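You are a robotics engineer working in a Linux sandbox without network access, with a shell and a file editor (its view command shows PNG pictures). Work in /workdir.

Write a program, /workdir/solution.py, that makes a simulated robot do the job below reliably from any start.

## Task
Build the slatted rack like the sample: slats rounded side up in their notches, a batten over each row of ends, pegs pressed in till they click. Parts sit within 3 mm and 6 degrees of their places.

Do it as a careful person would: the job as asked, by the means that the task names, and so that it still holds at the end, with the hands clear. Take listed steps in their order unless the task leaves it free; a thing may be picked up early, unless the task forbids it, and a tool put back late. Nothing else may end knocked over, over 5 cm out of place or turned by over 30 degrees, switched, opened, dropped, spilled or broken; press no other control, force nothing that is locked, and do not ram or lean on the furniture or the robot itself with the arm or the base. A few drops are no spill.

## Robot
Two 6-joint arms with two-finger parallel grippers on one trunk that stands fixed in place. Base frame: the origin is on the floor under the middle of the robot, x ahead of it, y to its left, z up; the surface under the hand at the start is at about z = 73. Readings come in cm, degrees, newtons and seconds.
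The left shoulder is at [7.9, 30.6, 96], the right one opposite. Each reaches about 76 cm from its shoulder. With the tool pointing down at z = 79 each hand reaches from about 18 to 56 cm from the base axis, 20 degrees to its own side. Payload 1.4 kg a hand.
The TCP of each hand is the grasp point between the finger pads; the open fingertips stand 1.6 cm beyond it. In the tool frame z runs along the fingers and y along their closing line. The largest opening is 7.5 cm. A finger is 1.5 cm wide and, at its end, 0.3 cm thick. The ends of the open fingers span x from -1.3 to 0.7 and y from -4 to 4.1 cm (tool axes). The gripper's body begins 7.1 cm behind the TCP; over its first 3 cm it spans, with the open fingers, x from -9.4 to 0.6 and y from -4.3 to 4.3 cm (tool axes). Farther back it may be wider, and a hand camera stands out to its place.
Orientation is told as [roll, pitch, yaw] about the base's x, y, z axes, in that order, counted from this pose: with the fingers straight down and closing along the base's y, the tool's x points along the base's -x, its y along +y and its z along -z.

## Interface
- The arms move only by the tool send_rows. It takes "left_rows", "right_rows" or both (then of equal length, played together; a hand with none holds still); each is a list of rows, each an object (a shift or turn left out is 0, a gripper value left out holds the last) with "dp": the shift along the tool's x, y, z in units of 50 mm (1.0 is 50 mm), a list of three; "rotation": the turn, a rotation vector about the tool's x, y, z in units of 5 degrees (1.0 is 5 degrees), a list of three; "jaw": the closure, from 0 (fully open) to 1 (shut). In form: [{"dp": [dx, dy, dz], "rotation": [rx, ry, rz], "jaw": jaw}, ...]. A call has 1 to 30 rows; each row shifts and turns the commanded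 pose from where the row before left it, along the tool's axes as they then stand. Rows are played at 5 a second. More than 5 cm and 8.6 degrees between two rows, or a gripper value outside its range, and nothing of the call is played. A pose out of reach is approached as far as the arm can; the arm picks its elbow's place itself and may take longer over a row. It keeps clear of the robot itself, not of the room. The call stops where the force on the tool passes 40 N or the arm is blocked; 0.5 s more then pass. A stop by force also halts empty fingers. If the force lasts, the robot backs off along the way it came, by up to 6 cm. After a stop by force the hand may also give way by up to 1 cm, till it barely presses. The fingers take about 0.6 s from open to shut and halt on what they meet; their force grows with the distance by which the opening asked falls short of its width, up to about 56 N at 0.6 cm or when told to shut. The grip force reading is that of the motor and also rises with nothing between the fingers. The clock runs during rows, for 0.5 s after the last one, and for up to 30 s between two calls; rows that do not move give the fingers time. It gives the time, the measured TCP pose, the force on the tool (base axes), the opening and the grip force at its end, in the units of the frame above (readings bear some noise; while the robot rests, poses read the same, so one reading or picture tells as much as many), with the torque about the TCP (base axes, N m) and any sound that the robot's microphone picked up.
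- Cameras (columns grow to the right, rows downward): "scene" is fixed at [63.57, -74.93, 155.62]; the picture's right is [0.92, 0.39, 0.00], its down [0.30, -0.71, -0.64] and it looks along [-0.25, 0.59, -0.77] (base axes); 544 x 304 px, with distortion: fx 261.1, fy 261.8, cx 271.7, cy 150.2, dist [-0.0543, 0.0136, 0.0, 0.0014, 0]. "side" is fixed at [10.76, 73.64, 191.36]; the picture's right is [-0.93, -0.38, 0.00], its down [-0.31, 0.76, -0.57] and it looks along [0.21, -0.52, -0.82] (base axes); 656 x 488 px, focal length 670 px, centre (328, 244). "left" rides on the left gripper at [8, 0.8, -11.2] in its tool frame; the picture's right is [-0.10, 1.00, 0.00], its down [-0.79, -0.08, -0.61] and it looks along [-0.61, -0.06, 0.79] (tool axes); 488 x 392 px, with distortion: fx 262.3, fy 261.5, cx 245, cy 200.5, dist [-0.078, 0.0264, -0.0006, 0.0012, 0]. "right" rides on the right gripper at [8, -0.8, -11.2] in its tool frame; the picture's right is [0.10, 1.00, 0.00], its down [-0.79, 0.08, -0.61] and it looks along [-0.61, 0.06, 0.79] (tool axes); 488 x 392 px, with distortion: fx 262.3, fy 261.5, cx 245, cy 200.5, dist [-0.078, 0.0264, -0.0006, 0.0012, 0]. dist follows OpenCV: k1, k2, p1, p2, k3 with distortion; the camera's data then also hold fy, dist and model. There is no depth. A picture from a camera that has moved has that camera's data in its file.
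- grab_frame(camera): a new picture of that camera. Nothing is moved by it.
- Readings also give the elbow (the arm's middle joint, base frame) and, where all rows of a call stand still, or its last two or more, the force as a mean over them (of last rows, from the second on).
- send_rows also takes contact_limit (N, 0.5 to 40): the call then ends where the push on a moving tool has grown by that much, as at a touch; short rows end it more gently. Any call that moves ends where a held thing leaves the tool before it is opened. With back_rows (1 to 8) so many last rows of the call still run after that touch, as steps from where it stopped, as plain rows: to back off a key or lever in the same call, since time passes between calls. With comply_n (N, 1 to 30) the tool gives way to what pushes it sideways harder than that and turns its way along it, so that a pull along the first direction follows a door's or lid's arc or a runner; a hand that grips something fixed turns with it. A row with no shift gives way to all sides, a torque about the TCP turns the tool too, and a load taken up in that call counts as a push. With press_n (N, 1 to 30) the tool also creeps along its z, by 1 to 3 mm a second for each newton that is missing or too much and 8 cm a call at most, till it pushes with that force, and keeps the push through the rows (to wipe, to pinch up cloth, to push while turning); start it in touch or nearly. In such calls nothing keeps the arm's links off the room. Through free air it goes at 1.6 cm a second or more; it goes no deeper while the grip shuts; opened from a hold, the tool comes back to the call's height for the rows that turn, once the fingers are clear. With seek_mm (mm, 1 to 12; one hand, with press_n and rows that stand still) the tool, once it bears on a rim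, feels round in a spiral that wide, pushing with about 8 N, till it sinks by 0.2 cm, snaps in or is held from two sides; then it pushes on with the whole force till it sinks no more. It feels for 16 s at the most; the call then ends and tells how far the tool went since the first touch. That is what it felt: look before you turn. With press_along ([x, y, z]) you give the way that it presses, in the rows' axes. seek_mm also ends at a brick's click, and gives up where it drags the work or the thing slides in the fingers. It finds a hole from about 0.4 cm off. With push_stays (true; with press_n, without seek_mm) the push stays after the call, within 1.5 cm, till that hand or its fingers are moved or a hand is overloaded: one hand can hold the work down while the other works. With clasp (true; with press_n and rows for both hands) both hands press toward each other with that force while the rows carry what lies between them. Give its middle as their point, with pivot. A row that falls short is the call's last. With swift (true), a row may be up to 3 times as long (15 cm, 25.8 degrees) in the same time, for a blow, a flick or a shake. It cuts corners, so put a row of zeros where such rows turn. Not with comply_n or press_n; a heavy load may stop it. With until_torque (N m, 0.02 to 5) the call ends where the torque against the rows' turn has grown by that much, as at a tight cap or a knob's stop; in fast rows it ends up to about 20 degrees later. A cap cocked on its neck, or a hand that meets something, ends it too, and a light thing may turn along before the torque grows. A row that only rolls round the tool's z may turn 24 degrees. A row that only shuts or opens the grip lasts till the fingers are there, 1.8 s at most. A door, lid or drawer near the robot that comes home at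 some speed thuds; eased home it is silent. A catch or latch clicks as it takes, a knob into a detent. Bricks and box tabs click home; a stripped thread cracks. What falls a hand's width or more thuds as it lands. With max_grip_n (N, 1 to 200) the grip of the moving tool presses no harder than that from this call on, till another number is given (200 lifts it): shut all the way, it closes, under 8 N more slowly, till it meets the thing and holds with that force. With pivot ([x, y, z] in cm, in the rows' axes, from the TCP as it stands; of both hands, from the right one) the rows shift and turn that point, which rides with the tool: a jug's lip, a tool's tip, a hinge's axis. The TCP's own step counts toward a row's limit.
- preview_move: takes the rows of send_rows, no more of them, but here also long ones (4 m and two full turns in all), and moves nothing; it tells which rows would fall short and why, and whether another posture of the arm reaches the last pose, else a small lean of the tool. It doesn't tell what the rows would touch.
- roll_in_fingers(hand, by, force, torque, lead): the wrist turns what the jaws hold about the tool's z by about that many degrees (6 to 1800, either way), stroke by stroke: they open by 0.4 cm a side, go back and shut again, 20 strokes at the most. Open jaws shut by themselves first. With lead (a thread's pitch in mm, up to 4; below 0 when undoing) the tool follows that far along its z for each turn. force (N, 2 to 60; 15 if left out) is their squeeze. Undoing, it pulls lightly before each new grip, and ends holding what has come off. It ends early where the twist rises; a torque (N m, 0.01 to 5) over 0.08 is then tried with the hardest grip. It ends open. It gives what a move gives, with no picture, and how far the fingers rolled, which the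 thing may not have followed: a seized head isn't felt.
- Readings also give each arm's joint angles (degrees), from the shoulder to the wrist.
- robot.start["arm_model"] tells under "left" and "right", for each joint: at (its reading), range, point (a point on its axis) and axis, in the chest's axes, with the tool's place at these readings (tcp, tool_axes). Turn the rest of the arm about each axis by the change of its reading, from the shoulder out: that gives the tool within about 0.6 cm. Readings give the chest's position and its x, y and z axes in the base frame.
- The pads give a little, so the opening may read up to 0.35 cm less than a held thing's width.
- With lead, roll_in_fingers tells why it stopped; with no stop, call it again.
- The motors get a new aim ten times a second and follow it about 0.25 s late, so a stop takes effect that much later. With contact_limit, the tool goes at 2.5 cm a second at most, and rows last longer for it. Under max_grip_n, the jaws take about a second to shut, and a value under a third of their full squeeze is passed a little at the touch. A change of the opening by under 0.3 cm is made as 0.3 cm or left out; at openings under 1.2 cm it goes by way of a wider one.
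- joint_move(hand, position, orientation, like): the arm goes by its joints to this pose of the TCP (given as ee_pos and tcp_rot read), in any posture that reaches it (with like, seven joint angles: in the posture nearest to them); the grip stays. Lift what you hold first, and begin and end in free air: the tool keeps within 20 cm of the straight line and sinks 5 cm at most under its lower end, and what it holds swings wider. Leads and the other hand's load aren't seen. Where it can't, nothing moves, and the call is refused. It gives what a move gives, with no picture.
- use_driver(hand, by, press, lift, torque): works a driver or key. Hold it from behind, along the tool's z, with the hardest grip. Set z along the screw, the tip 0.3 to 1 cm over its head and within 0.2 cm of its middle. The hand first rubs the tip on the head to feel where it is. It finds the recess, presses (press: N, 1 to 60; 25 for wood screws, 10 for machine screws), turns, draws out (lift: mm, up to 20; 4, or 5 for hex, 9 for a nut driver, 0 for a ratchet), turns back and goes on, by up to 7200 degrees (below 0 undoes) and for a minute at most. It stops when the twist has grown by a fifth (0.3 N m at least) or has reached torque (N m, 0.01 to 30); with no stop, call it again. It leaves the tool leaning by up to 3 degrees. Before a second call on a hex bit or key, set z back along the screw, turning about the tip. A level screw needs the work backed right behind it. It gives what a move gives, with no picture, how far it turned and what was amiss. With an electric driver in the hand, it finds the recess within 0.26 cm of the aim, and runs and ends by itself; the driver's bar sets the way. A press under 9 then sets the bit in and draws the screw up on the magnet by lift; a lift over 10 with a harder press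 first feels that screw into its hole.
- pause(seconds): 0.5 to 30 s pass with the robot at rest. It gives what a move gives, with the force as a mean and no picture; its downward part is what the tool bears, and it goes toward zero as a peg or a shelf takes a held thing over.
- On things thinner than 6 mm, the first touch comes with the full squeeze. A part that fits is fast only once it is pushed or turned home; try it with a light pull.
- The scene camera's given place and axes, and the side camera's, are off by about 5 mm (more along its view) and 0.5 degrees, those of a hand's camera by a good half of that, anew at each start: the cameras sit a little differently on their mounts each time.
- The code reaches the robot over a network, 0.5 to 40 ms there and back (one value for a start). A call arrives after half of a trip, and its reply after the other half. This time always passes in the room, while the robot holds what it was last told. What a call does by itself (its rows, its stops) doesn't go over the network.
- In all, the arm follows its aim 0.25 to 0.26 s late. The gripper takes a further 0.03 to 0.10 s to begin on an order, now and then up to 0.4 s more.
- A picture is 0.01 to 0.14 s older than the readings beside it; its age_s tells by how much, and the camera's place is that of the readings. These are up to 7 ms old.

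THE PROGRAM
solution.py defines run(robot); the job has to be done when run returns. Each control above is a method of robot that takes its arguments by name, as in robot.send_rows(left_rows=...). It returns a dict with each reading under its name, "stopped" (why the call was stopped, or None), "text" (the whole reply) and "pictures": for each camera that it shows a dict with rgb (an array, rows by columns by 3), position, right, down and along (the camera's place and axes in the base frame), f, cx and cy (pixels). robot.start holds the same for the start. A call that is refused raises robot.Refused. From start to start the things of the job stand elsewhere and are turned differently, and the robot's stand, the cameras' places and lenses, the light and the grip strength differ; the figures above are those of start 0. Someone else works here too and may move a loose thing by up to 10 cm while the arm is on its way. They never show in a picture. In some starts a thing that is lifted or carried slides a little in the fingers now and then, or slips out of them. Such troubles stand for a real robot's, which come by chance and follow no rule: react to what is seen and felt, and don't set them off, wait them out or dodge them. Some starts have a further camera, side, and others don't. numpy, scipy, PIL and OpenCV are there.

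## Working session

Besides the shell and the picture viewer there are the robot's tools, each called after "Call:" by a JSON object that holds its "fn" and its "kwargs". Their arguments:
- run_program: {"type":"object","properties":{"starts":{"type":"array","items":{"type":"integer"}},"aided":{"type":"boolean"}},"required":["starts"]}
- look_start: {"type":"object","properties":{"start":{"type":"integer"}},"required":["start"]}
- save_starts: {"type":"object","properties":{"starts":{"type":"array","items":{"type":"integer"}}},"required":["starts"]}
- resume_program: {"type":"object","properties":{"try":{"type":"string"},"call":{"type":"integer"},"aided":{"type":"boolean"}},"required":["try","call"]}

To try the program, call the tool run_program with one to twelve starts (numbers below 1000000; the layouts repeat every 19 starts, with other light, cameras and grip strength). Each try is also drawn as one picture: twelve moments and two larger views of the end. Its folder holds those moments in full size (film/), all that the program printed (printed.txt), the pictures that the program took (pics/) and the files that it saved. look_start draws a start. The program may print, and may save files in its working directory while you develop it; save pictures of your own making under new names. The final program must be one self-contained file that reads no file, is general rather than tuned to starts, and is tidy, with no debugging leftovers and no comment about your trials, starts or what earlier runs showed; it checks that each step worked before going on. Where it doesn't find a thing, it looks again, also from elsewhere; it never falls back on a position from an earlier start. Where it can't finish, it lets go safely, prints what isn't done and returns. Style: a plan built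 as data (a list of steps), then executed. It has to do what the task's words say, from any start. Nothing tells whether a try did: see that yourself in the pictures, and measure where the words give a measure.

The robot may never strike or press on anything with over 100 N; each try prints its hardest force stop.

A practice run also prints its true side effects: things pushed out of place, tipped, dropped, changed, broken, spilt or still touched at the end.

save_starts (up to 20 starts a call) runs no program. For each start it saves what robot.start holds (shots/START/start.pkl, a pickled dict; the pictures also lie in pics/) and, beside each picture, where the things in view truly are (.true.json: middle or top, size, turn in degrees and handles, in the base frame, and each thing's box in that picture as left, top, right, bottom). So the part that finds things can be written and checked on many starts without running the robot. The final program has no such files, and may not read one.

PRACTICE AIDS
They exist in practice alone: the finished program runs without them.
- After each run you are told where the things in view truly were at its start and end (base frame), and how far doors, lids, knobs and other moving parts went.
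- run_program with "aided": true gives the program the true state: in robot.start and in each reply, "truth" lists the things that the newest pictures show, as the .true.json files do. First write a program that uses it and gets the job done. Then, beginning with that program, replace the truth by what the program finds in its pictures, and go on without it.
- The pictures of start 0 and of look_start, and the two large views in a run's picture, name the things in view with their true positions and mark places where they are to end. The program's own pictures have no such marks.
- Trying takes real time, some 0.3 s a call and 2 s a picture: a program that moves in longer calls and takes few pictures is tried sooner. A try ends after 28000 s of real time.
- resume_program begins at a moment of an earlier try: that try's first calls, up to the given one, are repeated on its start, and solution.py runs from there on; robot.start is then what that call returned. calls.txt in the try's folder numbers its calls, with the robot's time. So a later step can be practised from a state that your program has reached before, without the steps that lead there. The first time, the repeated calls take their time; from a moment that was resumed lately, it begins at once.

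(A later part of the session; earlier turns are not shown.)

```bash
cd /workdir && cat src/c_vision.py
```

```text
# ---------------------------------------------------------------- seeing

GAMMA, LUMA, DRAWING_ERROR = 2.2, np.float32([0.3, 0.59, 0.11]), 0.07
OPPONENT = np.array([[0.33, 0.45, 0.22], [1.3, -1.3, 0], [0.65, 0.65, -1.3]])
TABLE_HUE = OPPONENT[1:] @ TABLE_COLOUR


def camera_pose(picture):
    axes = np.c_[picture["right"], picture["down"], picture["along"]]
    return pose(squared_up(axes), picture["position"])


class View:
    """A picture with its lens and the pose that it was taken from."""

    def __init__(self, picture, where):
        self.pose = where
        rgb = picture["rgb"].astype(np.float32) + 4
        self.layers = cv2.GaussianBlur(np.dstack([rgb, (rgb @ LUMA) ** GAMMA]), (0, 0), 0.6)
        self.image = self.layers[..., :3]
        self.focal = np.array([picture["f"], picture.get("fy", picture["f"])])
        self.middle = np.array([picture["cx"], picture["cy"]])
        self.lens = np.array(picture.get("dist", np.zeros(5)), float)
        self.hidden = self.cover([])
        hue, light = np.log(self.image[::4, ::4]) @ OPPONENT[1:].T, self.image[::4, ::4, 1]
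        grey = (norm(hue - TABLE_HUE, axis=2) < 0.35) & (70 < light) & (light < 240)
        self.cast = np.median(hue[grey], axis=0) - TABLE_HUE if grey.any() else 0

    def hues(self, colours):
        """The hues of colours in this picture, without its colour cast."""
        return np.log(colours) @ OPPONENT[1:].T - self.cast

    def cover(self, solids):
        """A mask of the picture's rim and of what these solids (in camera axes) cover."""
        mask = np.ones(self.image.shape[:2], np.uint8)
        mask[1:-1, 1:-1] = 0
        for corners in solids:
            if corners[:, 2].max() > 3:
                cv2.fillConvexPoly(mask, cv2.convexHull(self.pixels(corners).astype(np.int32)), 1)
        return cv2.dilate(mask, np.ones((5, 5), np.uint8))

    def pixels(self, points):
        x, y = (points[:, :2] / np.maximum(points[:, 2:], 0.5)).T
        k1, k2, p1, p2, k3 = self.lens
        r2 = x * x + y * y
        gain = 1 + np.polyval([k3, k2, k1, 0], np.minimum(r2, 3))
        return self.middle + self.focal * np.c_[x * gain + 2 * p1 * x * y + p2 * (r2 + 2 * x * x),
                                                y * gain + 2 * p2 * x * y + p1 * (r2 + 2 * y * y)]

    def rays(self, pixels):
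        """World directions through these pixels, one unit deep along the camera's axis."""
        flat = cv2.undistortPoints(((pixels - self.middle) / self.focal)[:, None], np.eye(3),
                                   self.lens)[:, 0]
        return np.c_[flat, np.ones(len(flat))] @ self.pose[:3, :3].T + 1e-9

    def shows(self, points):
        """Which of these points (in camera axes) are in the clear part of the picture."""
        column, row = np.clip(self.pixels(points), 0, np.array(self.hidden.shape[::-1]) - 1).T
        ahead = (points[:, 2] > 3) & (norm(points[:, :2], axis=1) < 1.5 * points[:, 2])
        return ahead & (self.hidden[row.astype(int), column.astype(int)] == 0)

    def sample(self, pixels):
        return cv2.remap(self.layers, pixels.astype(np.float32), None, cv2.INTER_LINEAR,
                         borderMode=cv2.BORDER_REPLICATE)


def paint(things, origin, rays):
    """The depth and the (logarithmic) colour expected along each ray."""
    depth, colour = np.full(len(rays), np.inf), np.tile(TABLE_COLOUR, (len(rays), 1))
    for thing in things:
        rotation = thing.pose[:3, :3]
        reach, normal, hollow = thing.shape.cast((origin - thing.centre) @ rotation, rays @ rotation)
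        shade = np.log(0.55 + 0.6 * (normal @ rotation[2]).clip(0, 0.75))
        own = np.where(hollow[:, None], HOLE_COLOUR, thing.shape.colour + shade[:, None])
        colour[reach < depth] = own[reach < depth]
        depth = np.minimum(depth, reach)
    return depth, colour


def image_edges(view, thing, index):
    """Where these edge points of a thing fall in a view, and the direction across each edge."""
    seen_from = inverse(view.pose) @ thing.pose
    points = thing.shape.points[index]
    pixels = view.pixels(apply(seen_from, points))
    along = view.pixels(apply(seen_from, points + 0.02 * thing.shape.tangents[index])) - pixels
    length = norm(along, axis=1) + 1e-9
    return pixels, np.c_[-along[:, 1], along[:, 0]] / length[:, None], length / 0.02


def expected_edges(view, thing, scene):
    """The edge points of a thing that should show in a view, with the colour step at each
    and the side (-1, 1, or 0 for both) on which the thing's own hue lies."""
    points = apply(inverse(view.pose) @ thing.pose, thing.shape.points)
    index = np.flatnonzero(view.shows(points))
    if not len(index):
        return index, None, None
    pixels, across, scale = image_edges(view, thing, index)
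    probes = pixels + np.array([-2.0, -0.05, 0.05, 2.0])[:, None, None] * across
    depth, colour = paint(scene, view.pose[:3, 3], view.rays(probes.reshape(-1, 2)))
    depth, colour = depth.reshape(4, -1), colour.reshape(4, -1, 3)
    step = (colour[3] - colour[0]) @ OPPONENT.T
    tints = norm(np.diff(colour, axis=0) @ OPPONENT[1:].T, axis=2)
    light = np.exp(GAMMA * colour @ LUMA)
    jumps = abs(np.diff(light, axis=0)) / light.max(0)
    alone = (jumps[0] + jumps[2] < np.maximum(jumps[1], 0.3)) & (tints[0] + tints[2] < tints[1] + 0.35)
    new_hue = norm(step[:, 1:], axis=1) > 0.12
    plain = (new_hue & (tints[1] > 0.1)) | ((jumps[1] > 0.45) & (new_hue | (abs(step[:, 0]) > 0.2)))
    plain &= new_hue | (thing.kind != "peg")
    in_front = abs(depth[1:3].min(0) - points[index, 2]) < 0.25
    keep = plain & alone & in_front & (scale > 2)
    own = norm((colour - thing.shape.colour) @ OPPONENT[1:].T, axis=2) < 0.01
    step *= np.where(new_hue[:, None], (0.3, 1, 1), (1, 0, 0))
    return index[keep], step[keep], (new_hue * (1.0 * own[3] - own[0]))[keep]


def summit(curves, weights):
    """The place (in samples, with its fraction) and height of each curve's best local peak."""
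    before, here, after = curves[:, :-2], curves[:, 1:-1], curves[:, 2:]
    heights = here * (here >= before) * (here >= after)
    rows, best = np.arange(len(curves)), (heights * weights[..., 1:-1]).argmax(1)
    fraction = (before - after) / np.minimum(before - 2 * here + after, -1e-9) / 2
    return best + 1 + fraction[rows, best].clip(-1, 1), (heights * (weights[..., 1:-1] > 0))[rows, best]


def find_edges(view, thing, pixels, across, steps, sides, reach):
    """How far across each expected edge the picture has such a step; nan where it has none.

    Colour picks the edge; brightness, which is sharper, places it wherever it changes too.
    """
    offsets = np.arange(-reach - 2, reach + 2.01, 0.5)
    line = pixels[:, None] + offsets[:, None] * across[:, None]
    along = np.c_[across[:, 1], -across[:, 0]][:, None]
    profile = sum(view.sample(line + k * along) for k in (-1, 0, 1)) / 3
    slope, offsets = profile[:, 2:] - profile[:, :-2], offsets[1:-1]
    level = cv2.blur(profile[:, 1:-1], (9, 1), borderType=cv2.BORDER_REPLICATE)
    sought = steps / norm(steps, axis=1, keepdims=True) @ OPPONENT
    match = (slope[..., :3] / level[..., :3] * sought[:, None]).sum(2)
    weights = np.exp(-0.6 * (offsets / reach) ** 2)
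    if thing.kind == "fingertips":
        match = abs(match)
    else:
        strange = norm(view.hues(profile[..., :3]) - OPPONENT[1:] @ thing.shape.colour, axis=2)
        match = np.maximum(match, 0.6 * (strange[:, :-2] - strange[:, 2:]) * sides[:, None])
        inner = np.where(sides[:, None] > 0, np.roll(strange, -4, 1), np.roll(strange, 4, 1))[:, 1:-1]
        weights = weights * (0.3 + np.exp(-(inner / 0.3) ** 2))
    place, height = summit(match, weights)
    polarity = np.where(steps[:, 1:].any(1)[:, None], np.sign(slope[..., 3]), np.sign(steps[:, :1]))
    contrast = slope[..., 3] * polarity / level[np.arange(len(place)), place.astype(int), 3:]
    apart = abs(np.arange(len(offsets)) - place[:, None])
    sharp_place, sharpness = summit(contrast, np.maximum(1 - (apart / 4.5) ** 2, 0.1 * (apart < 10)))
    sharp = sharpness > np.where(abs(sharp_place - place) < 4.5, 0.1, 1)
    found = offsets[0] + np.where(sharp, sharp_place, place) / 2
    return np.where(height > 0.02, found, np.nan)


def measure_edges(lead, expected, reach):
    """How far the expected edges are off, and how they move when the leading part does."""
    slopes, offsets = [], []
    for view, part, index, steps, sides in expected:
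        pixels, across, _ = image_edges(view, part, index)
        distance = apply(inverse(view.pose) @ part.pose, part.shape.points[index])[:, 2]
        blur = np.maximum(1, DRAWING_ERROR * view.focal[0] / distance)
        offsets.append(find_edges(view, part, pixels, across, steps, sides, reach) / blur)
        points = apply(inverse(lead.pose) @ part.pose, part.shape.points[index])
        moved = [view.pixels(apply(inverse(view.pose) @ lead.pose @ twist(1e-4 * e), points))
                 for e in np.eye(6)]
        slopes.append((((np.array(moved) - pixels) * across).sum(2) / blur).T / 1e-4)
    return np.vstack(slopes), np.concatenate(offsets)


def fit(views, thing, others, doubt, reach, riders=()):
    """Moves a thing, with riders on it, till its edges lie on those found within reach pixels.

    doubt tells how far it may be off along (cm) and about (degrees) its own axes. The score is
    the share of the expected edges that is found, in the direction where that share is least.
    """
    guess, prior = thing.pose, np.diag((np.array(doubt) * np.repeat([1, np.pi / 180], 3)) ** -2.0)
    parts = [Thing(part.kind, part.pose) for part in (thing, *riders)]
    thing, seats = parts[0], [inverse(guess) @ rider.pose for rider in riders]
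    for turn_number, reach in enumerate([r for r in (20, 14, 10, 7, 4) if r <= reach] + [3, 2]):
        if turn_number % 3 == 0 or reach == 2:
            expected = [(view, part, *expected_edges(view, part, [*parts, *others]))
                        for view in views for part in parts]
            expected = [entry for entry in expected if len(entry[2])]
        if sum(len(entry[2]) for entry in expected) < 12:
            return Thing(thing.kind, guess)
        slopes, offsets = measure_edges(thing, expected, reach)
        found, offsets = np.isfinite(offsets), np.nan_to_num(offsets)
        so_far, step = untwist(inverse(guess) @ thing.pose), np.zeros(6)
        for width in np.geomspace(0.5 * reach, max(0.5, 0.12 * reach), 5):
            weighted = slopes.T * (found / (1 + ((offsets - slopes @ step) / width) ** 2))
            step = np.linalg.solve(weighted @ slopes + prior, weighted @ offsets - prior @ so_far)
        thing.pose = thing.pose @ twist(step)
        for rider, seat in zip(parts[1:], seats):
            rider.pose = thing.pose @ seat
    agreeing = slopes[found & (abs(offsets - slopes @ step) < 0.9)]
    thing.certainty = agreeing.T @ agreeing
    shares = np.linalg.solve(slopes.T @ slopes + prior, thing.certainty + prior)
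    thing.score = min(np.linalg.eigvals(shares).real.min(), len(agreeing) / len(slopes))
    return thing


def best_of(things, enough=np.inf):
    """The first thing with a score that is enough, or else the one with the highest."""
    best = None
    for thing in things:
        if best is None or thing.score > best.score:
            best = thing
        if best.score > enough:
            break
    return best


def likeness(view, kind):
    """For each pixel: from 1 for the colour of this kind of part to -1 for another."""
    hue, wanted = view.hues(view.image) - TABLE_HUE, OPPONENT[1:] @ SHAPES[kind].colour - TABLE_HUE
    amount = hue @ wanted / (wanted @ wanted)
    aside = abs(hue @ (wanted[1], -wanted[0])) / (wanted @ wanted) / np.maximum(amount, 0.7)
    like = ((amount - 0.35) / 0.25).clip(0, 1) * ((0.6 - aside) / 0.2).clip(0, 1)
    if kind == "pale slat":
        like[view.image[..., 1] > 235] = 1
    return 2 * like - 1


def floor_grid(region, cell, height):
    xs, ys = (np.arange(low, high, cell) for low, high in region)
    return np.stack(np.meshgrid(xs, ys, [height], indexing="ij"), -1)[:, :, 0]


def chart(view, values, grid, others):
    """Per-pixel values laid out on a grid of points; 0 where these are hidden or out of view."""
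    seen_from = inverse(view.pose)
    taken = [apply(seen_from @ thing.pose, solid) for thing in others for solid in thing.shape.solids]
    values = (values * (view.hidden + view.cover(taken) == 0)).astype(np.float32)
    points = apply(seen_from, grid.reshape(-1, 3))
    pixels = view.pixels(points).astype(np.float32).reshape(*grid.shape[:2], 2)
    return cv2.remap(values, pixels, None, cv2.INTER_LINEAR) * view.shows(points).reshape(grid.shape[:2])


def stencil(kind, yaw, cell):
    """A kind's outline from above, as weights that are positive in it and negative around it."""
    half = int((norm(SHAPES[kind].corners[:, :2], axis=1).max() + 1.2) / cell)
    inside = np.zeros((2 * half + 1, 2 * half + 1), np.uint8)
    for solid in SHAPES[kind].solids:
        outline = (apply(turn("z", yaw), solid)[:, 1::-1] / cell + half) * 16
        cv2.fillConvexPoly(inside, cv2.convexHull(outline.astype(np.int32)), 1, shift=4)
    distance = cv2.distanceTransform(1 - inside, cv2.DIST_L2, 3) * cell
    around = (distance > 0.2) & (distance < 1.1)
    return ((inside / inside.sum() - around / around.sum()) / 2).astype(np.float32)


def spot(views, kind, others, height, region, most):
    """Likely places of a kind of part within region (xs, ys), as (x, y, yaw, likelihood)."""
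    cell, yaws = {"frame": (0.5, range(-45, 46, 3)), "batten": (0.4, range(-90, 90, 2)),
                  "peg": (0.2, range(0, 360, 15))}.get(kind, (0.3, range(-90, 90, 3)))
    grid = floor_grid(region, cell, height)
    votes = np.array([chart(view, likeness(view, kind), grid, others) for view in views])
    weights = [(30 / norm(grid - view.pose[:3, 3], axis=2)) ** 6 for view in views] * (votes != 0)
    votes = ((votes * weights).sum(0) / (weights.sum(0) + 1e-9)).astype(np.float32)
    scores = np.array([cv2.filter2D(votes, -1, stencil(kind, yaw, cell), borderType=0) for yaw in yaws])
    best, places = scores.max(0), []
    while len(places) < most and best.max() > 0.3:
        i, j = np.unravel_index(best.argmax(), best.shape)
        x, y, yaw = *grid[i, j, :2], yaws[scores[:, i, j].argmax()]
        places.append((x, y, yaw, best[i, j]))
        local = apply(inverse(shift(x, y) @ turn("z", yaw)), grid)
        best[(abs(local) < abs(SHAPES[kind].corners).max(0) + (1.0, 0.6, np.inf)).all(2)] = 0
    return places
```

```bash
cd /workdir && cat src/d_arm.py
```

```text
# ---------------------------------------------------------------- the arms

JOINTS = [0, 1, 3, 4, 5, 6]      # of the seven angles in a reading, those that move


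class Chain:
    """The kinematics of one arm, as its motors tell them."""

    def __init__(self, model, chest):
        self.home = np.radians(model["at"])[JOINTS]
        self.limits = np.radians(model["range"])[JOINTS].T
        self.points = apply(chest, np.array(model["point"])[JOINTS])
        axes = np.array(model["axis"])[JOINTS] @ chest[:3, :3].T
        self.axes = axes / norm(axes, axis=1, keepdims=True)
        self.tool = chest @ pose(squared_up(np.array(model["tool_axes"]).T), model["tcp"])
        self.screws = np.zeros((6, 4, 4))
        for screw, point, axis in zip(self.screws, self.points, self.axes):
            screw[:3, :3], screw[:3, 3] = np.cross(np.eye(3), axis), np.cross(point, axis)

    def links(self, q):
        angle = (q - self.home)[:, None, None]
        steps = np.eye(4) + np.sin(angle) * self.screws
        steps += (1 - np.cos(angle)) * (self.screws @ self.screws)
        return np.array(list(itertools.accumulate(steps, np.matmul)))

    def forward(self, q):
        return self.links(q)[-1] @ self.tool

    def jacobian(self, q):
        """The tool's pose and how it shifts and turns with each joint."""
        links = self.links(q)
        tool = links[-1] @ self.tool
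        axes = (links[:, :3, :3] @ self.axes[:, :, None])[..., 0]
        points = (links[:, :3, :3] @ self.points[:, :, None])[..., 0] + links[:, :3, 3]
        return tool, np.vstack([np.cross(axes, tool[:3, 3] - points).T, axes.T])

    def solve(self, target, q):
        """The joint angles for a pose, sought from q, and by how much they miss it."""
        weight = np.array([1, 1, 1, 15, 15, 15])
        for _ in range(30):
            tool, jacobian = self.jacobian(q)
            rotation = cv2.Rodrigues(target[:3, :3] @ tool[:3, :3].T)[0][:, 0]
            error = np.r_[target[:3, 3] - tool[:3, 3], rotation] * weight
            jacobian = jacobian * weight[:, None]
            step = np.linalg.solve(jacobian.T @ jacobian + 0.3 * np.eye(6), jacobian.T @ error)
            last, q = q, np.clip(q + step * min(1, 0.4 / (abs(step).max() + 1e-12)), *self.limits)
            if abs(q - last).max() < 2e-5:
                break
        return q, norm(error)


class Errors:
    """How the true joints and camera differ from the readings: learnt from pictures."""

    DOUBT = np.r_[np.radians([0.6, 0.6, 0.6, 2, 2, 3]),      # joint offsets
                  0.3, 0.3, 0.3, np.radians([0.4] * 3),      # camera mount
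                  np.radians([0.05, 0.08, 0.3, 0.1])]        # give of three joints, play of the first
    USUAL = np.r_[np.zeros(12), np.radians([0.06, 0.06, 0.35, -0.15])]

    def __init__(self, chain, mount):
        self.chain, self.given_mount, self.values = chain, mount, self.USUAL

    def weight_torques(self, q):
        links = self.chain.links(q)
        points = (links[:, :3, :3] @ self.chain.points[:, :, None])[..., 0] + links[:, :3, 3]
        axis = links[1, :3, :3] @ self.chain.axes[1]
        hand = apply(links[-1] @ self.chain.tool, (-3, 0, -8))
        centres = np.array([points[1] + points[2], points[2] + points[3], points[3] + hand]) / 2
        centres, weights = np.vstack([centres, hand]), np.array([14, 10, 8, 9]) / 100
        lever = np.cross((0, 0, -1), axis)
        signs = self.chain.axes[1:4] @ self.chain.axes[1]
        return signs * [weights[i:] @ (centres[i:] - points[i + 1]) @ lever for i in range(3)]

    def joint_errors(self, q, drive, values):
        errors = values[:6].copy()
        errors[1:4] += values[12:15] * self.weight_torques(q)
        errors[0] += values[15] * drive
        return errors

    def tool(self, q, drive=0.0, values=None):
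        values = self.values if values is None else values
        return self.chain.forward(q + self.joint_errors(q, drive, values))

    def mount(self, values=None):
        return self.given_mount @ twist((self.values if values is None else values)[6:12])


FRICTION = np.radians([0.25, 0.75, 0.55, 0.42, 0.42, 0.38])
STIFFNESS = np.array([8000, 8000, 8000, 1000, 1000, 1000])       # N cm per radian
MOST_BEND = 0.155                # radians
BRISK, EASY, SLOW = 1.0, 0.5, 0.12


def within(tolerance, one, other, points):
    """Whether the points of a body agree between two poses, to a tolerance for each axis."""
    return norm((apply(one, points) - apply(other, points)) / tolerance, axis=1).max() < 1


class Arm:
    """One arm: its readings (q), its commanded joint angles (aim) and what it holds (load)."""

    def __init__(self, robot, side):
        start = robot.start
        self.robot, self.side, self.sign = robot, side, 1 if side == "left" else -1
        chest = pose(squared_up(np.array(start["chest axes"]).T), start["chest position"])
        self.chain = Chain(start["arm_model"][side], chest)
        self.q, self.drive, self.clicked = self.chain.home, 0.0, False
        self.read(start)
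        picture = robot.grab_frame(camera=side)["pictures"][side]
        mount = inverse(self.chain.forward(self.q)) @ camera_pose(picture)
        self.errors = Errors(self.chain, mount)
        self.aim, self.lead = None, np.array([-FRICTION, FRICTION])
        self.load, self.hold = None, None

    def read(self, reply):
        angles = Rotation.from_euler("xyz", reply[f"{self.side}_tcp_rot"], degrees=True)
        self.note_tool(pose(angles.as_matrix(), reply[f"{self.side}_ee_pos"]) @ FINGERS_DOWN,
                       np.radians(reply[f"{self.side}_joint angles"])[JOINTS])
        self.opening, self.reply = reply[f"{self.side}_opening"], reply
        self.clicked |= bool(re.search("heard:.*(snap|click)", reply["text"]))

    def note_tool(self, tool, angles):
        """Refines the joint angles by the tool's reading, and follows the first joint's play."""
        last, self.q = self.q, self.chain.solve(tool, angles)[0]
        self.drive = np.clip(self.drive + (self.q[0] - last[0]) / -Errors.USUAL[15], -1, 1)

    @property
    def tool(self):
        return self.errors.tool(self.q, self.drive)

    def joints_for(self, target):
        """The readings at which the tool is truly at a pose, or None if it is out of reach."""
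        offset = apply(target, (-4.4, 0, -16.6)) - self.chain.points[0]
        bearing = np.arctan2(offset[1], offset[0])
        ahead = target @ FINGERS_DOWN
        roll = (bearing - np.arctan2(-ahead[0, 1], ahead[1, 1]) + np.pi) % (2 * np.pi) - np.pi
        if norm(offset[:2]) > 62 or abs(roll) > 2.4:
            return None
        q, miss = self.chain.solve(target, np.array([bearing, 0.5, 1.6, 0.8, np.pi / 2, roll]))
        q = q - self.errors.joint_errors(q, 0, self.errors.values)
        return q if miss < 0.02 and self.slack(q) > 0 else None

    def slack(self, q):
        """How many degrees the joints are from their limits and the elbow from being straight."""
        low, high = self.chain.limits
        return np.degrees(min(*(q - low), *(high - q), (q[2] - 0.27) / 2)) - 3

    def send(self, rows, **options):
        self.read(self.robot.send_rows(**{f"{self.side}_rows": rows}, **options))
        if self.reply["stopped"] or "out of reach" in self.reply["text"]:
            self.aim = None
            raise Setback(f"{self.side} arm stopped: {self.reply['stopped'] or 'out of reach'}")

    def play(self, aims, pace, opening=None, rows_per_call=30):
        """Takes the command through these joint angles, easing into and out of each."""
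        rows, limits = [], np.array([4, 0.14]) * pace
        for last, aim in zip([self.aim, *aims], aims):
            for count in itertools.count(1):
                shares = (1 - np.cos(np.linspace(0, np.pi, count + 1))) / 2
                poses = [self.chain.forward(last + (aim - last) * share) for share in shares]
                steps = np.array([untwist(inverse(a) @ b) for a, b in zip(poses, poses[1:])])
                if (norm(steps.reshape(-1, 2, 3), axis=2) < limits).all():
                    break
            rows += [{"dp": list(s[:3] / 5), "rotation": list(np.degrees(s[3:]) / 5)} for s in steps]
        if opening is not None:
            rows[0]["jaw"] = 1 - opening / FULL_OPENING
        self.aim = aims[-1]
        for i in range(0, len(rows), rows_per_call):
            self.send(rows[i:i + rows_per_call])

    def reach(self, goals, pace, opening=None, touching=False):
        """Leads the joints to these goals in turn, commanding them beyond by what friction holds.

        What they then still lack teaches the lead for next time, unless the hand touches a thing.
        """
        play = self.errors.values[15] * np.eye(6)[0]
        aims, last, drive = [], self.q, self.drive
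        for goal in goals:
            way = np.clip((goal - last - play * drive) / 0.001, -1, 1)
            drive += abs(way[0]) * (np.sign(way[0]) - drive)
            lead = self.lead.mean(0) + way * (self.lead[1] - self.lead[0]) / 2
            aims += [last + lead, goal - play * drive + lead]
            last = goal - play * drive
        self.play(aims, pace, opening)
        if abs(last - self.q).max() > (0.2 if touching else 0.08):
            self.aim = None
            raise Setback(f"the {self.side} arm is held back")
        if not touching:
            lack = np.clip(last - self.q, -0.01, 0.01)
            self.lead += lack * (0.45 + 0.15 * np.array([-way, way]))

    def move(self, targets, pace=SLOW, **options):
        """Moves the tool through poses that lie a few centimetres apart at the most."""
        goals = [self.joints_for(target) for target in targets]
        if any(goal is None for goal in goals):
            raise Setback(f"the {self.side} arm does not reach")
        self.reach(goals, pace, **options)

    def settle(self, target, points, tolerance):
        """Moves on to a pose till these points (in tool axes) read within the tolerance."""
        for _ in range(4):
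            if not within(tolerance, self.tool, target, points):
                self.move([target])

    def strength(self, q):
        """The hardest downward push in a posture that does not count as a blocked arm."""
        return MOST_BEND / abs(self.chain.jacobian(q)[1][2] / STIFFNESS)[:4].max()

    def push(self, force):
        """Commands the soft joints beyond their readings by what it takes to push straight down."""
        bend = -force * self.chain.jacobian(self.q)[1][2] / STIFFNESS
        aim = self.q + self.lead.mean(0) + np.tanh(bend / FRICTION) * FRICTION + bend
        self.play([aim], 0.2, rows_per_call=3)

    def grip(self, opening, **options):
        still = {"dp": [0, 0, 0]}
        self.send([{**still, "jaw": 1 - opening / FULL_OPENING}, still, still], **options)

    def go_by_joints(self, tool):
        """Moves through free air to a pose as it reads, after which the command is known."""
        angles = Rotation.from_matrix((tool @ FINGERS_DOWN)[:3, :3]).as_euler("xyz", degrees=True)
        self.read(self.robot.joint_move(hand=self.side, position=list(tool[:3, 3]),
                                        orientation=list(angles),
                                        like=self.reply[f"{self.side}_joint angles"]))
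        self.aim = self.chain.solve(tool, self.q)[0]

    def back_off(self, height):
        """Rises into free air and takes up the command anew, as after a stop."""
        rise = int(height - self.tool[2, 3])
        if rise > 0:
            self.send([{"dp": list(self.tool[2, :3] / 5)}] * rise)
        self.go_by_joints(self.chain.forward(self.q))

    def look(self):
        picture = self.robot.grab_frame(camera=self.side)["pictures"][self.side]
        self.note_tool(camera_pose(picture) @ inverse(self.errors.given_mount), self.q)
        return Sight(self, picture)


class Sight(View):
    """A hand camera's view, with the readings that it was taken at."""

    def __init__(self, arm, picture):
        super().__init__(picture, None)
        self.arm, self.q, self.drive, self.opening = arm, arm.q, arm.drive, arm.opening
        self.place()

    def place(self):
        self.tool, mount = self.arm.errors.tool(self.q, self.drive), self.arm.errors.mount()
        self.pose = self.tool @ mount
        hand = finger_solids(self.opening, FINGER) + [PALM]
        self.hidden = self.cover([apply(inverse(mount), solid) for solid in hand])
```

```bash
cd /workdir && cat src/e_bench.py
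```

```text
# ---------------------------------------------------------------- the bench

class Place:
    """Where a part belongs, in the frame's axes."""

    def __init__(self, name, kind, where, rests_on=()):
        self.name, self.kind, self.pose, self.rests_on = name, kind, where, rests_on


SLAT_PLACES = [Place(f"slat {i + 1} from the right", kind, shift(0, y, NOTCH_FLOOR))
               for i, (kind, y) in enumerate(zip(PATTERN, NOTCH_Y))]
ROWS, SIDES = {"far": HOLE_X, "near": -HOLE_X}, {"right": -HOLE_Y, "left": HOLE_Y}
BATTEN_PLACES = [Place(f"{row} batten", "batten", shift(x, 0, FRAME_TOP) @ turn("z", 90), SLAT_PLACES)
                 for row, x in ROWS.items()]
PEG_PLACES = [Place(f"{row} {side} peg", "peg",
                    shift(x, y, FRAME_TOP + BATTEN_TOP + PEG_HEAD) @ turn("y", 90), [batten])
              for batten, (row, x) in zip(BATTEN_PLACES, ROWS.items()) for side, y in SIDES.items()]
PLACES = SLAT_PLACES + BATTEN_PLACES + PEG_PLACES

TABLE_GUESS, WORK_AREA, CLUTTER_CELL, CLUTTER_HEIGHT = 73.0, ((12, 85), (-70, 70)), 0.5, 4.0
FRAME_BARS = [((x, -17.6, 0), (x + 2.8, 17.6, FRAME_TOP)) for x in (-10, 7.2)]
FRAME_BARS += [((-10, y, 0), (10, y + 2.55, FRAME_TOP)) for y in (-17.6, 15.05)]
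SAMPLE = [((x, -21, 0), (35, 21, top)) for x, top in ((11.5, 7), (15, 13), (19, 25))]


def skin(low, high, gap=1.6):
    """Points all over the faces of a box."""
    points = box(*(np.linspace(a, b, int((b - a) / gap) + 2) for a, b in zip(low, high)))
    return points[(np.isclose(points, low) | np.isclose(points, high)).any(1)]


HAND_BODY = np.vstack([skin((-9.4, -4.4, -13), (0.6, 4.4, -7)), skin((-9, -3.5, -27), (0, 3.5, -13), 4),
                       skin((7, -2.2, -13.1), (9.8, 2.2, -10.3)), skin((1, -1, -13), (6, 1, -11))])
ONE_FINGER = Shape(finger_solids(0, FINGER)[:len(FINGER) - 1], (1, 1, 1), gap=0.6)


def finger_points(opening):
    points = np.vstack([ONE_FINGER.points, ONE_FINGER.corners]) + (0, opening / 2, 0)
    return np.vstack([points, points * (1, -1, 1)])


class Room:
    """The obstacles on the bench as they stand now, but for those that are meant to be touched."""

    def __init__(self, bench, without=()):
        boxes = [(bench.frame.pose, *bounds) for bounds in FRAME_BARS + SAMPLE]
        boxes += [(thing.pose, thing.shape.corners.min(0), thing.shape.corners.max(0))
                  for thing in bench.things(without) if thing.kind != "frame"]
        poses, lows, highs = map(np.array, zip(*boxes))
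        self.inverses = np.array([inverse(where) for where in poses])
        self.middles, self.halves = (highs + lows)[:, None] / 2, (highs - lows)[:, None] / 2
        self.table, self.clutter = bench.table, bench.clutter

    def clearance(self, points, table=True):
        """How far the nearest of these points is from an obstacle."""
        local = points @ self.inverses[:, :3, :3].transpose(0, 2, 1) + self.inverses[:, None, :3, 3]
        beyond = abs(local - self.middles) - self.halves
        boxes = (norm(beyond.clip(0), axis=2) + beyond.max(2).clip(None, 0)).min()
        cells = ((points[:, :2] - np.min(WORK_AREA, 1)) / CLUTTER_CELL).round().astype(int)
        heights = points[:, 2] - self.table
        clutter = np.hypot(self.clutter[tuple(cells.clip(0, np.array(self.clutter.shape) - 1).T)],
                           (heights - CLUTTER_HEIGHT).clip(0)).min()
        return min(boxes, clutter, heights.min() if table else np.inf)

    def gap(self, tool, opening, load=None):
        """The clearance of a hand with what it holds."""
        points = finger_points(opening)
        if load:
            points = np.vstack([points, apply(load.pose, load.shape.points[::4])])
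        return min(self.clearance(apply(tool, points)), self.clearance(apply(tool, HAND_BODY)) - 0.3)


class Bench:
    """All that is known of the work: the frame, the parts built into it and the loose ones."""

    def __init__(self, robot):
        self.arms = [Arm(robot, "right"), Arm(robot, "left")]
        self.frame, self.built, self.loose, self.clicked = None, {}, [], set()
        self.table, self.outline, self.clutter = TABLE_GUESS, None, None

    def things(self, without=()):
        built = [Thing(place.kind, self.frame.pose @ where)
                 for place, where in self.built.items() if place not in without]
        return [thing for thing in (self.frame, *built, *self.loose) if thing and thing not in without]

    def level_frame(self):
        """Forgets the tilt that the frame seemed to have from the last hand pose."""
        self.frame.pose = self.lying("frame", *self.frame.centre[:2], heading(self.frame.pose)).pose

    def lying(self, kind, x, y, yaw):
        """A thing of this kind as it would lie on the table."""
        rest = shift(z=0.96) @ turn("y", 6) if kind == "peg" else np.eye(4)
        return Thing(kind, shift(x, y, self.table) @ turn("z", yaw) @ rest)


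# ---------------------------------------------------------------- getting about

MARGIN = 1.5


def parked(arm):
    return hand_pose((28, 36 * arm.sign, 100))


def route(room, arm, start, end, opening, detours=5):
    """Joint angles that lead from start to end, with detours over whatever is in the way."""
    def gap(q):
        return room.gap(arm.errors.tool(q), opening, arm.load)

    path = np.linspace(start, end, 3 + int(abs(end - start).max() / 0.04))
    gaps = np.array([gap(q) for q in path])
    if gaps.min() > min(MARGIN, gaps[0], gaps[-1]) - 0.3:
        return [end]
    tool = arm.errors.tool(path[gaps.argmin()])
    inward = np.r_[arm.chain.points[0, :2] - tool[:2, 3], 0]
    for length, share in itertools.product((2, 4, 6, 9, 12, 16, 20) if detours else (), (0, 0.5, 1)):
        via = arm.joints_for(shift(*length * (share * inward / norm(inward) + (0, 0, 1))) @ tool)
        if via is not None and gap(via) > MARGIN + 1:
            return (route(room, arm, start, via, opening, detours - 1)
                    + route(room, arm, via, end, opening, detours - 1))
    raise Setback(f"no free way for the {arm.side} arm")


def travel(bench, arm, target, opening=None):
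    """Takes an arm to a pose in free air, after parking the other one."""
    for other in bench.arms:
        if other is not arm and norm(other.tool[:3, 3] - parked(other)[:3, 3]) > 8:
            way = route(Room(bench), other, other.q, other.joints_for(parked(other)), other.opening)
            other.reach(way, BRISK)
    goal = arm.joints_for(target)
    if goal is None:
        raise Setback(f"the {arm.side} arm does not reach")
    way = route(Room(bench), arm, arm.q, goal, max(arm.opening, opening or 0))
    arm.reach(way, EASY if arm.load else BRISK, opening)


# ---------------------------------------------------------------- taking stock

LOOKOUTS = [[((26, 40, 100), 10, 0), ((42, 44, 98), 10, 12), ((40, 14, 98), -10, 12), ((26, 12, 100), -10, 0)],
            [((24, 52, 97), 35, 8), ((40, 30, 100), 0, 15), ((36, 2, 99), -30, 15), ((20, 22, 97), -25, 0)]]
GAUGING = [((-12, 8, 13), 0, 15), ((-10, 14, 10), -25, 45), ((-8, 16, 13), -70, 15), ((-6, 20, 17), -35, 5)]
FIT_FLOOR = np.r_[[0.03] * 3, np.radians([0.12] * 3)]


def sided(arm, position, yaw, lean):
    """A pose that is given for the left hand, mirrored for the right one."""
    return hand_pose(np.multiply(position, (1, arm.sign, 1)), yaw * arm.sign, lean)


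def look_around(bench, lookouts):
    sights = []
    for arm in bench.arms:
        for lookout in lookouts:
            arm.reach([arm.joints_for(sided(arm, *lookout))], BRISK, opening=0)
            sights.append(arm.look())
        arm.reach([arm.joints_for(parked(arm))], BRISK)
    return sights


def weigh(sight, seen, floor):
    """A sighting for the calibration: the thing's pose in camera axes and the weights of it."""
    spread = np.linalg.inv(seen.certainty + 1e-6 * np.eye(6)) + np.diag(floor ** 2)
    return sight, seen.kind, inverse(sight.pose) @ seen.pose, np.linalg.cholesky(np.linalg.inv(spread)).T


def calibrate(bench, sightings):
    """Finds the errors of the arms, and the frame's pose, with which all sightings agree."""
    start = shift(*bench.frame.centre[:2], TABLE_GUESS) @ turn("z", heading(bench.frame.pose))

    def unpack(x):
        values = Errors.USUAL + x[4:].reshape(2, -1) * Errors.DOUBT
        return dict(zip(bench.arms, values)), start @ twist([*x[:3], 0, 0, x[3]])

    def misfit(x):
        values, frame = unpack(x)
        parts = [x[2:3], x[4:]]
        for sight, kind, seen, weights in sightings:
            errors, own = sight.arm.errors, values[sight.arm]
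            thing = inverse(errors.tool(sight.q, sight.drive, own)) @ frame if kind == "frame" else np.eye(4)
            parts.append(weights @ untwist(inverse(errors.mount(own) @ seen) @ thing))
        return np.concatenate(parts)

    guess = [(arm.errors.values - Errors.USUAL) / Errors.DOUBT for arm in bench.arms]
    best = least_squares(misfit, np.r_[np.zeros(4), np.ravel(guess)], loss="soft_l1", f_scale=2.5, max_nfev=8)
    values, bench.frame.pose = unpack(best.x)
    bench.table = bench.frame.centre[2]
    for arm in bench.arms:
        arm.errors.values = values[arm]


def held_things(sight):
    load = sight.arm.load
    return [Thing(load.kind, sight.tool @ load.pose)] if load else []


def fit_frame(bench, sight, guess, doubt, reach, riding=()):
    """Fits the frame from a guess of its pose, together with the parts at the riding places."""
    parts = {place: Thing(place.kind, guess @ where) for place, where in bench.built.items()}
    riders = [parts.pop(place) for place in riding if place in parts]
    others = [*parts.values(), *bench.loose, *held_things(sight)]
    return fit([sight], Thing("frame", guess), others, doubt, reach, riders)


def find_frame(bench, sights, doubt, least):
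    """Looks for the frame in each sight by itself; gives the sights with what they show."""
    found = []
    for sight in sights:
        spots = spot([sight], "frame", [], bench.table + 2.5, ((30, 75), (-30, 30)), 1)
        guesses = [bench.frame] * bool(bench.frame) + [bench.lying("frame", *place[:3]) for place in spots]
        seen = best_of((fit_frame(bench, sight, guess.pose, doubt * np.repeat([1, 3], 3), 10)
                        for guess in guesses), 0.6)
        if seen and seen.score > least:
            found.append((sight, seen))
    if not found:
        raise Setback("the frame is not to be seen")
    bench.frame = Thing("frame", best_of(seen for _, seen in found).pose)
    return found


def anchored(bench, sights):
    """Finds the frame anew; gives the sights that show it, placed so that they agree on it."""
    found = find_frame(bench, sights, 0.4, 0.25)
    bench.level_frame()
    found = [(sight, seen) for sight, seen in found if norm(seen.centre - bench.frame.centre) < 1]
    for sight, seen in found:
        sight.pose = bench.frame.pose @ inverse(seen.pose) @ sight.pose
    return [sight for sight, _ in found]


def gauge_arms(bench, sightings):
    """Calibrates both arms from close looks at the frame and at their own fingertips."""
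    calibrate(bench, sightings)
    for arm in bench.arms:
        for spot_near_frame in GAUGING:
            target = shift(*bench.frame.centre) @ sided(arm, *spot_near_frame)
            if arm.joints_for(target) is None or Room(bench).gap(target, FULL_OPENING) < 3:
                continue
            travel(bench, arm, target, FULL_OPENING)
            sight = arm.look()
            frame = fit([sight], bench.frame, [], (1, 1, 1, 3, 3, 3), 14)
            sight.hidden = sight.cover([])
            tips = fit([sight], Thing("fingertips", sight.tool), [], (0.3, 0.3, 0.3, 0.4, 0.4, 0.4), 14)
            sightings += [weigh(sight, seen, FIT_FLOOR * looseness)
                          for seen, looseness in ((frame, 1), (tips, 2)) if seen.score > 0.55]
            calibrate(bench, sightings)
        if sum(sight.arm is arm and kind == "frame" for sight, kind, *_ in sightings) < 3:
            raise Setback(f"the {arm.side} camera sees too little of the frame")


def best_fit(sights, thing, others, doubt, reach):
    """A thing as it is fitted in the better of the two sights that show it best."""
    def merit(sight):
        corners = apply(inverse(sight.pose) @ thing.pose, thing.shape.corners)
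        return sight.shows(corners).mean() ** 3 / norm(corners.mean(0))

    return best_of(fit([sight], thing, others, doubt, reach) for sight in sorted(sights, key=merit)[-2:])


def lying_doubt(kind, slip):
    """How far a thing on the table may be from where it is thought to be."""
    return slip, slip, 0.3, 0.7, 6 if kind == "peg" else 0.7, 10 * slip


def likely_poses(bench, place):
    """The poses in which a part may be found at its place, the likeliest first."""
    poses = [bench.built[place]] if place in bench.built else []
    if place.kind == "peg":
        return poses + [shift(z=height) @ place.pose for height in (0, 0.6, 1.2, 1.7)]
    poses.append(place.pose)
    if place.kind == "batten":
        for angle, sign, end in itertools.product((3.5, 7, 10.5, 14), (1, -1), (-HOLE_Y, HOLE_Y)):
            poses.append(place.pose @ shift(end) @ turn("z", sign * angle) @ shift(-end))
    return poses


def see_built(bench, sights, place, doubt, reach, least=0.3):
    """Notes how a part lies at its place; tells whether it was seen there."""
    others = bench.things([place]) + held_things(sights[0])
    guesses = (Thing(place.kind, bench.frame.pose @ where) for where in likely_poses(bench, place))
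    seen = best_of((best_fit(sights, guess, others, doubt, reach) for guess in guesses), 0.65)
    note("built", name=place.name, score=seen.score, known=place in bench.built)
    if seen.score > least:
        bench.built[place] = inverse(bench.frame.pose) @ seen.pose
    return seen.score > least


def list_built_parts(bench, sights):
    """Checks the parts that were built in, and looks for others that have come to their places."""
    for place in PLACES:
        if place in bench.built or all(below in bench.built for below in place.rests_on):
            doubt, reach = ((0.4, 0.4, 0.03, 0.1, 0.1, 1.5), 10) if place.kind == "batten" else ((0.15, 0.15, 0.15, 1, 0.5, 0.5), 4)
            least = 0 if place in bench.clicked else 0.3 if place in bench.built else 0.55
            if not see_built(bench, sights, place, doubt, reach, least) and place not in bench.clicked:
                bench.built.pop(place, None)


def list_loose_parts(bench, sights):
    for kind in ("batten", "green slat", "pale slat", "peg"):
        wanted = sum(place.kind == kind and place not in bench.built for place in PLACES)
        found = []
        for x, y, yaw, likelihood in spot(sights, kind, bench.things(), bench.table + 0.8, WORK_AREA, 2 * wanted):
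            seen = best_fit(sights, bench.lying(kind, x, y, yaw), bench.things(), lying_doubt(kind, 1), 7)
            in_frame = apply(inverse(bench.frame.pose), seen.centre)
            if not (np.array(SAMPLE[0][0][:2]) < in_frame[:2]).all() or in_frame[1] > SAMPLE[0][1][1]:
                found.append((likelihood * (0.5 + seen.score), seen))
            note("spotted", kind=kind, x=x, y=y, yaw=yaw, likelihood=likelihood, score=seen.score)
        found.sort(key=lambda entry: -entry[0])
        bench.loose += [seen for merit, seen in found[:wanted] if merit > 0.6]


def chart_clutter(bench, sights):
    """Maps how far each spot of the table is from anything coloured that is not a known part."""
    grid = floor_grid(WORK_AREA, CLUTTER_CELL, bench.table + 1.5)
    charts = np.array([chart(sight, norm(sight.hues(sight.image) - TABLE_HUE, axis=2) - 0.45, grid, bench.things()) for sight in sights])
    coloured = ((charts > 0).sum(0) > 2 * (charts < 0).sum(0)).astype(np.uint8)
    coloured = cv2.morphologyEx(coloured, cv2.MORPH_OPEN, np.ones((4, 4), np.uint8))
    bench.clutter = cv2.distanceTransform(1 - coloured, cv2.DIST_L2, 3) * CLUTTER_CELL


def take_stock(bench):
    """Looks the table over, from other places too if need be, till all parts are found."""
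    sights = []
    for lookouts in LOOKOUTS:
        sights += look_around(bench, lookouts)
        bench.loose = []
        if bench.outline is None:
            bench.clutter = np.full((1, 1), np.inf)
            gauge_arms(bench, [weigh(sight, seen, FIT_FLOOR) for sight, seen in find_frame(bench, sights, 1, 0.5)])
        for sight in sights:
            sight.place()
        list_built_parts(bench, anchored(bench, sights))
        list_loose_parts(bench, sights)
        chart_clutter(bench, sights)
        if bench.outline is None:
            corners = np.vstack([apply(thing.pose, thing.shape.corners) for thing in bench.things()])
            bench.outline = ConvexHull(corners[:, :2]).equations
        if len(bench.loose) + len(bench.built) == len(PLACES):
            return
```

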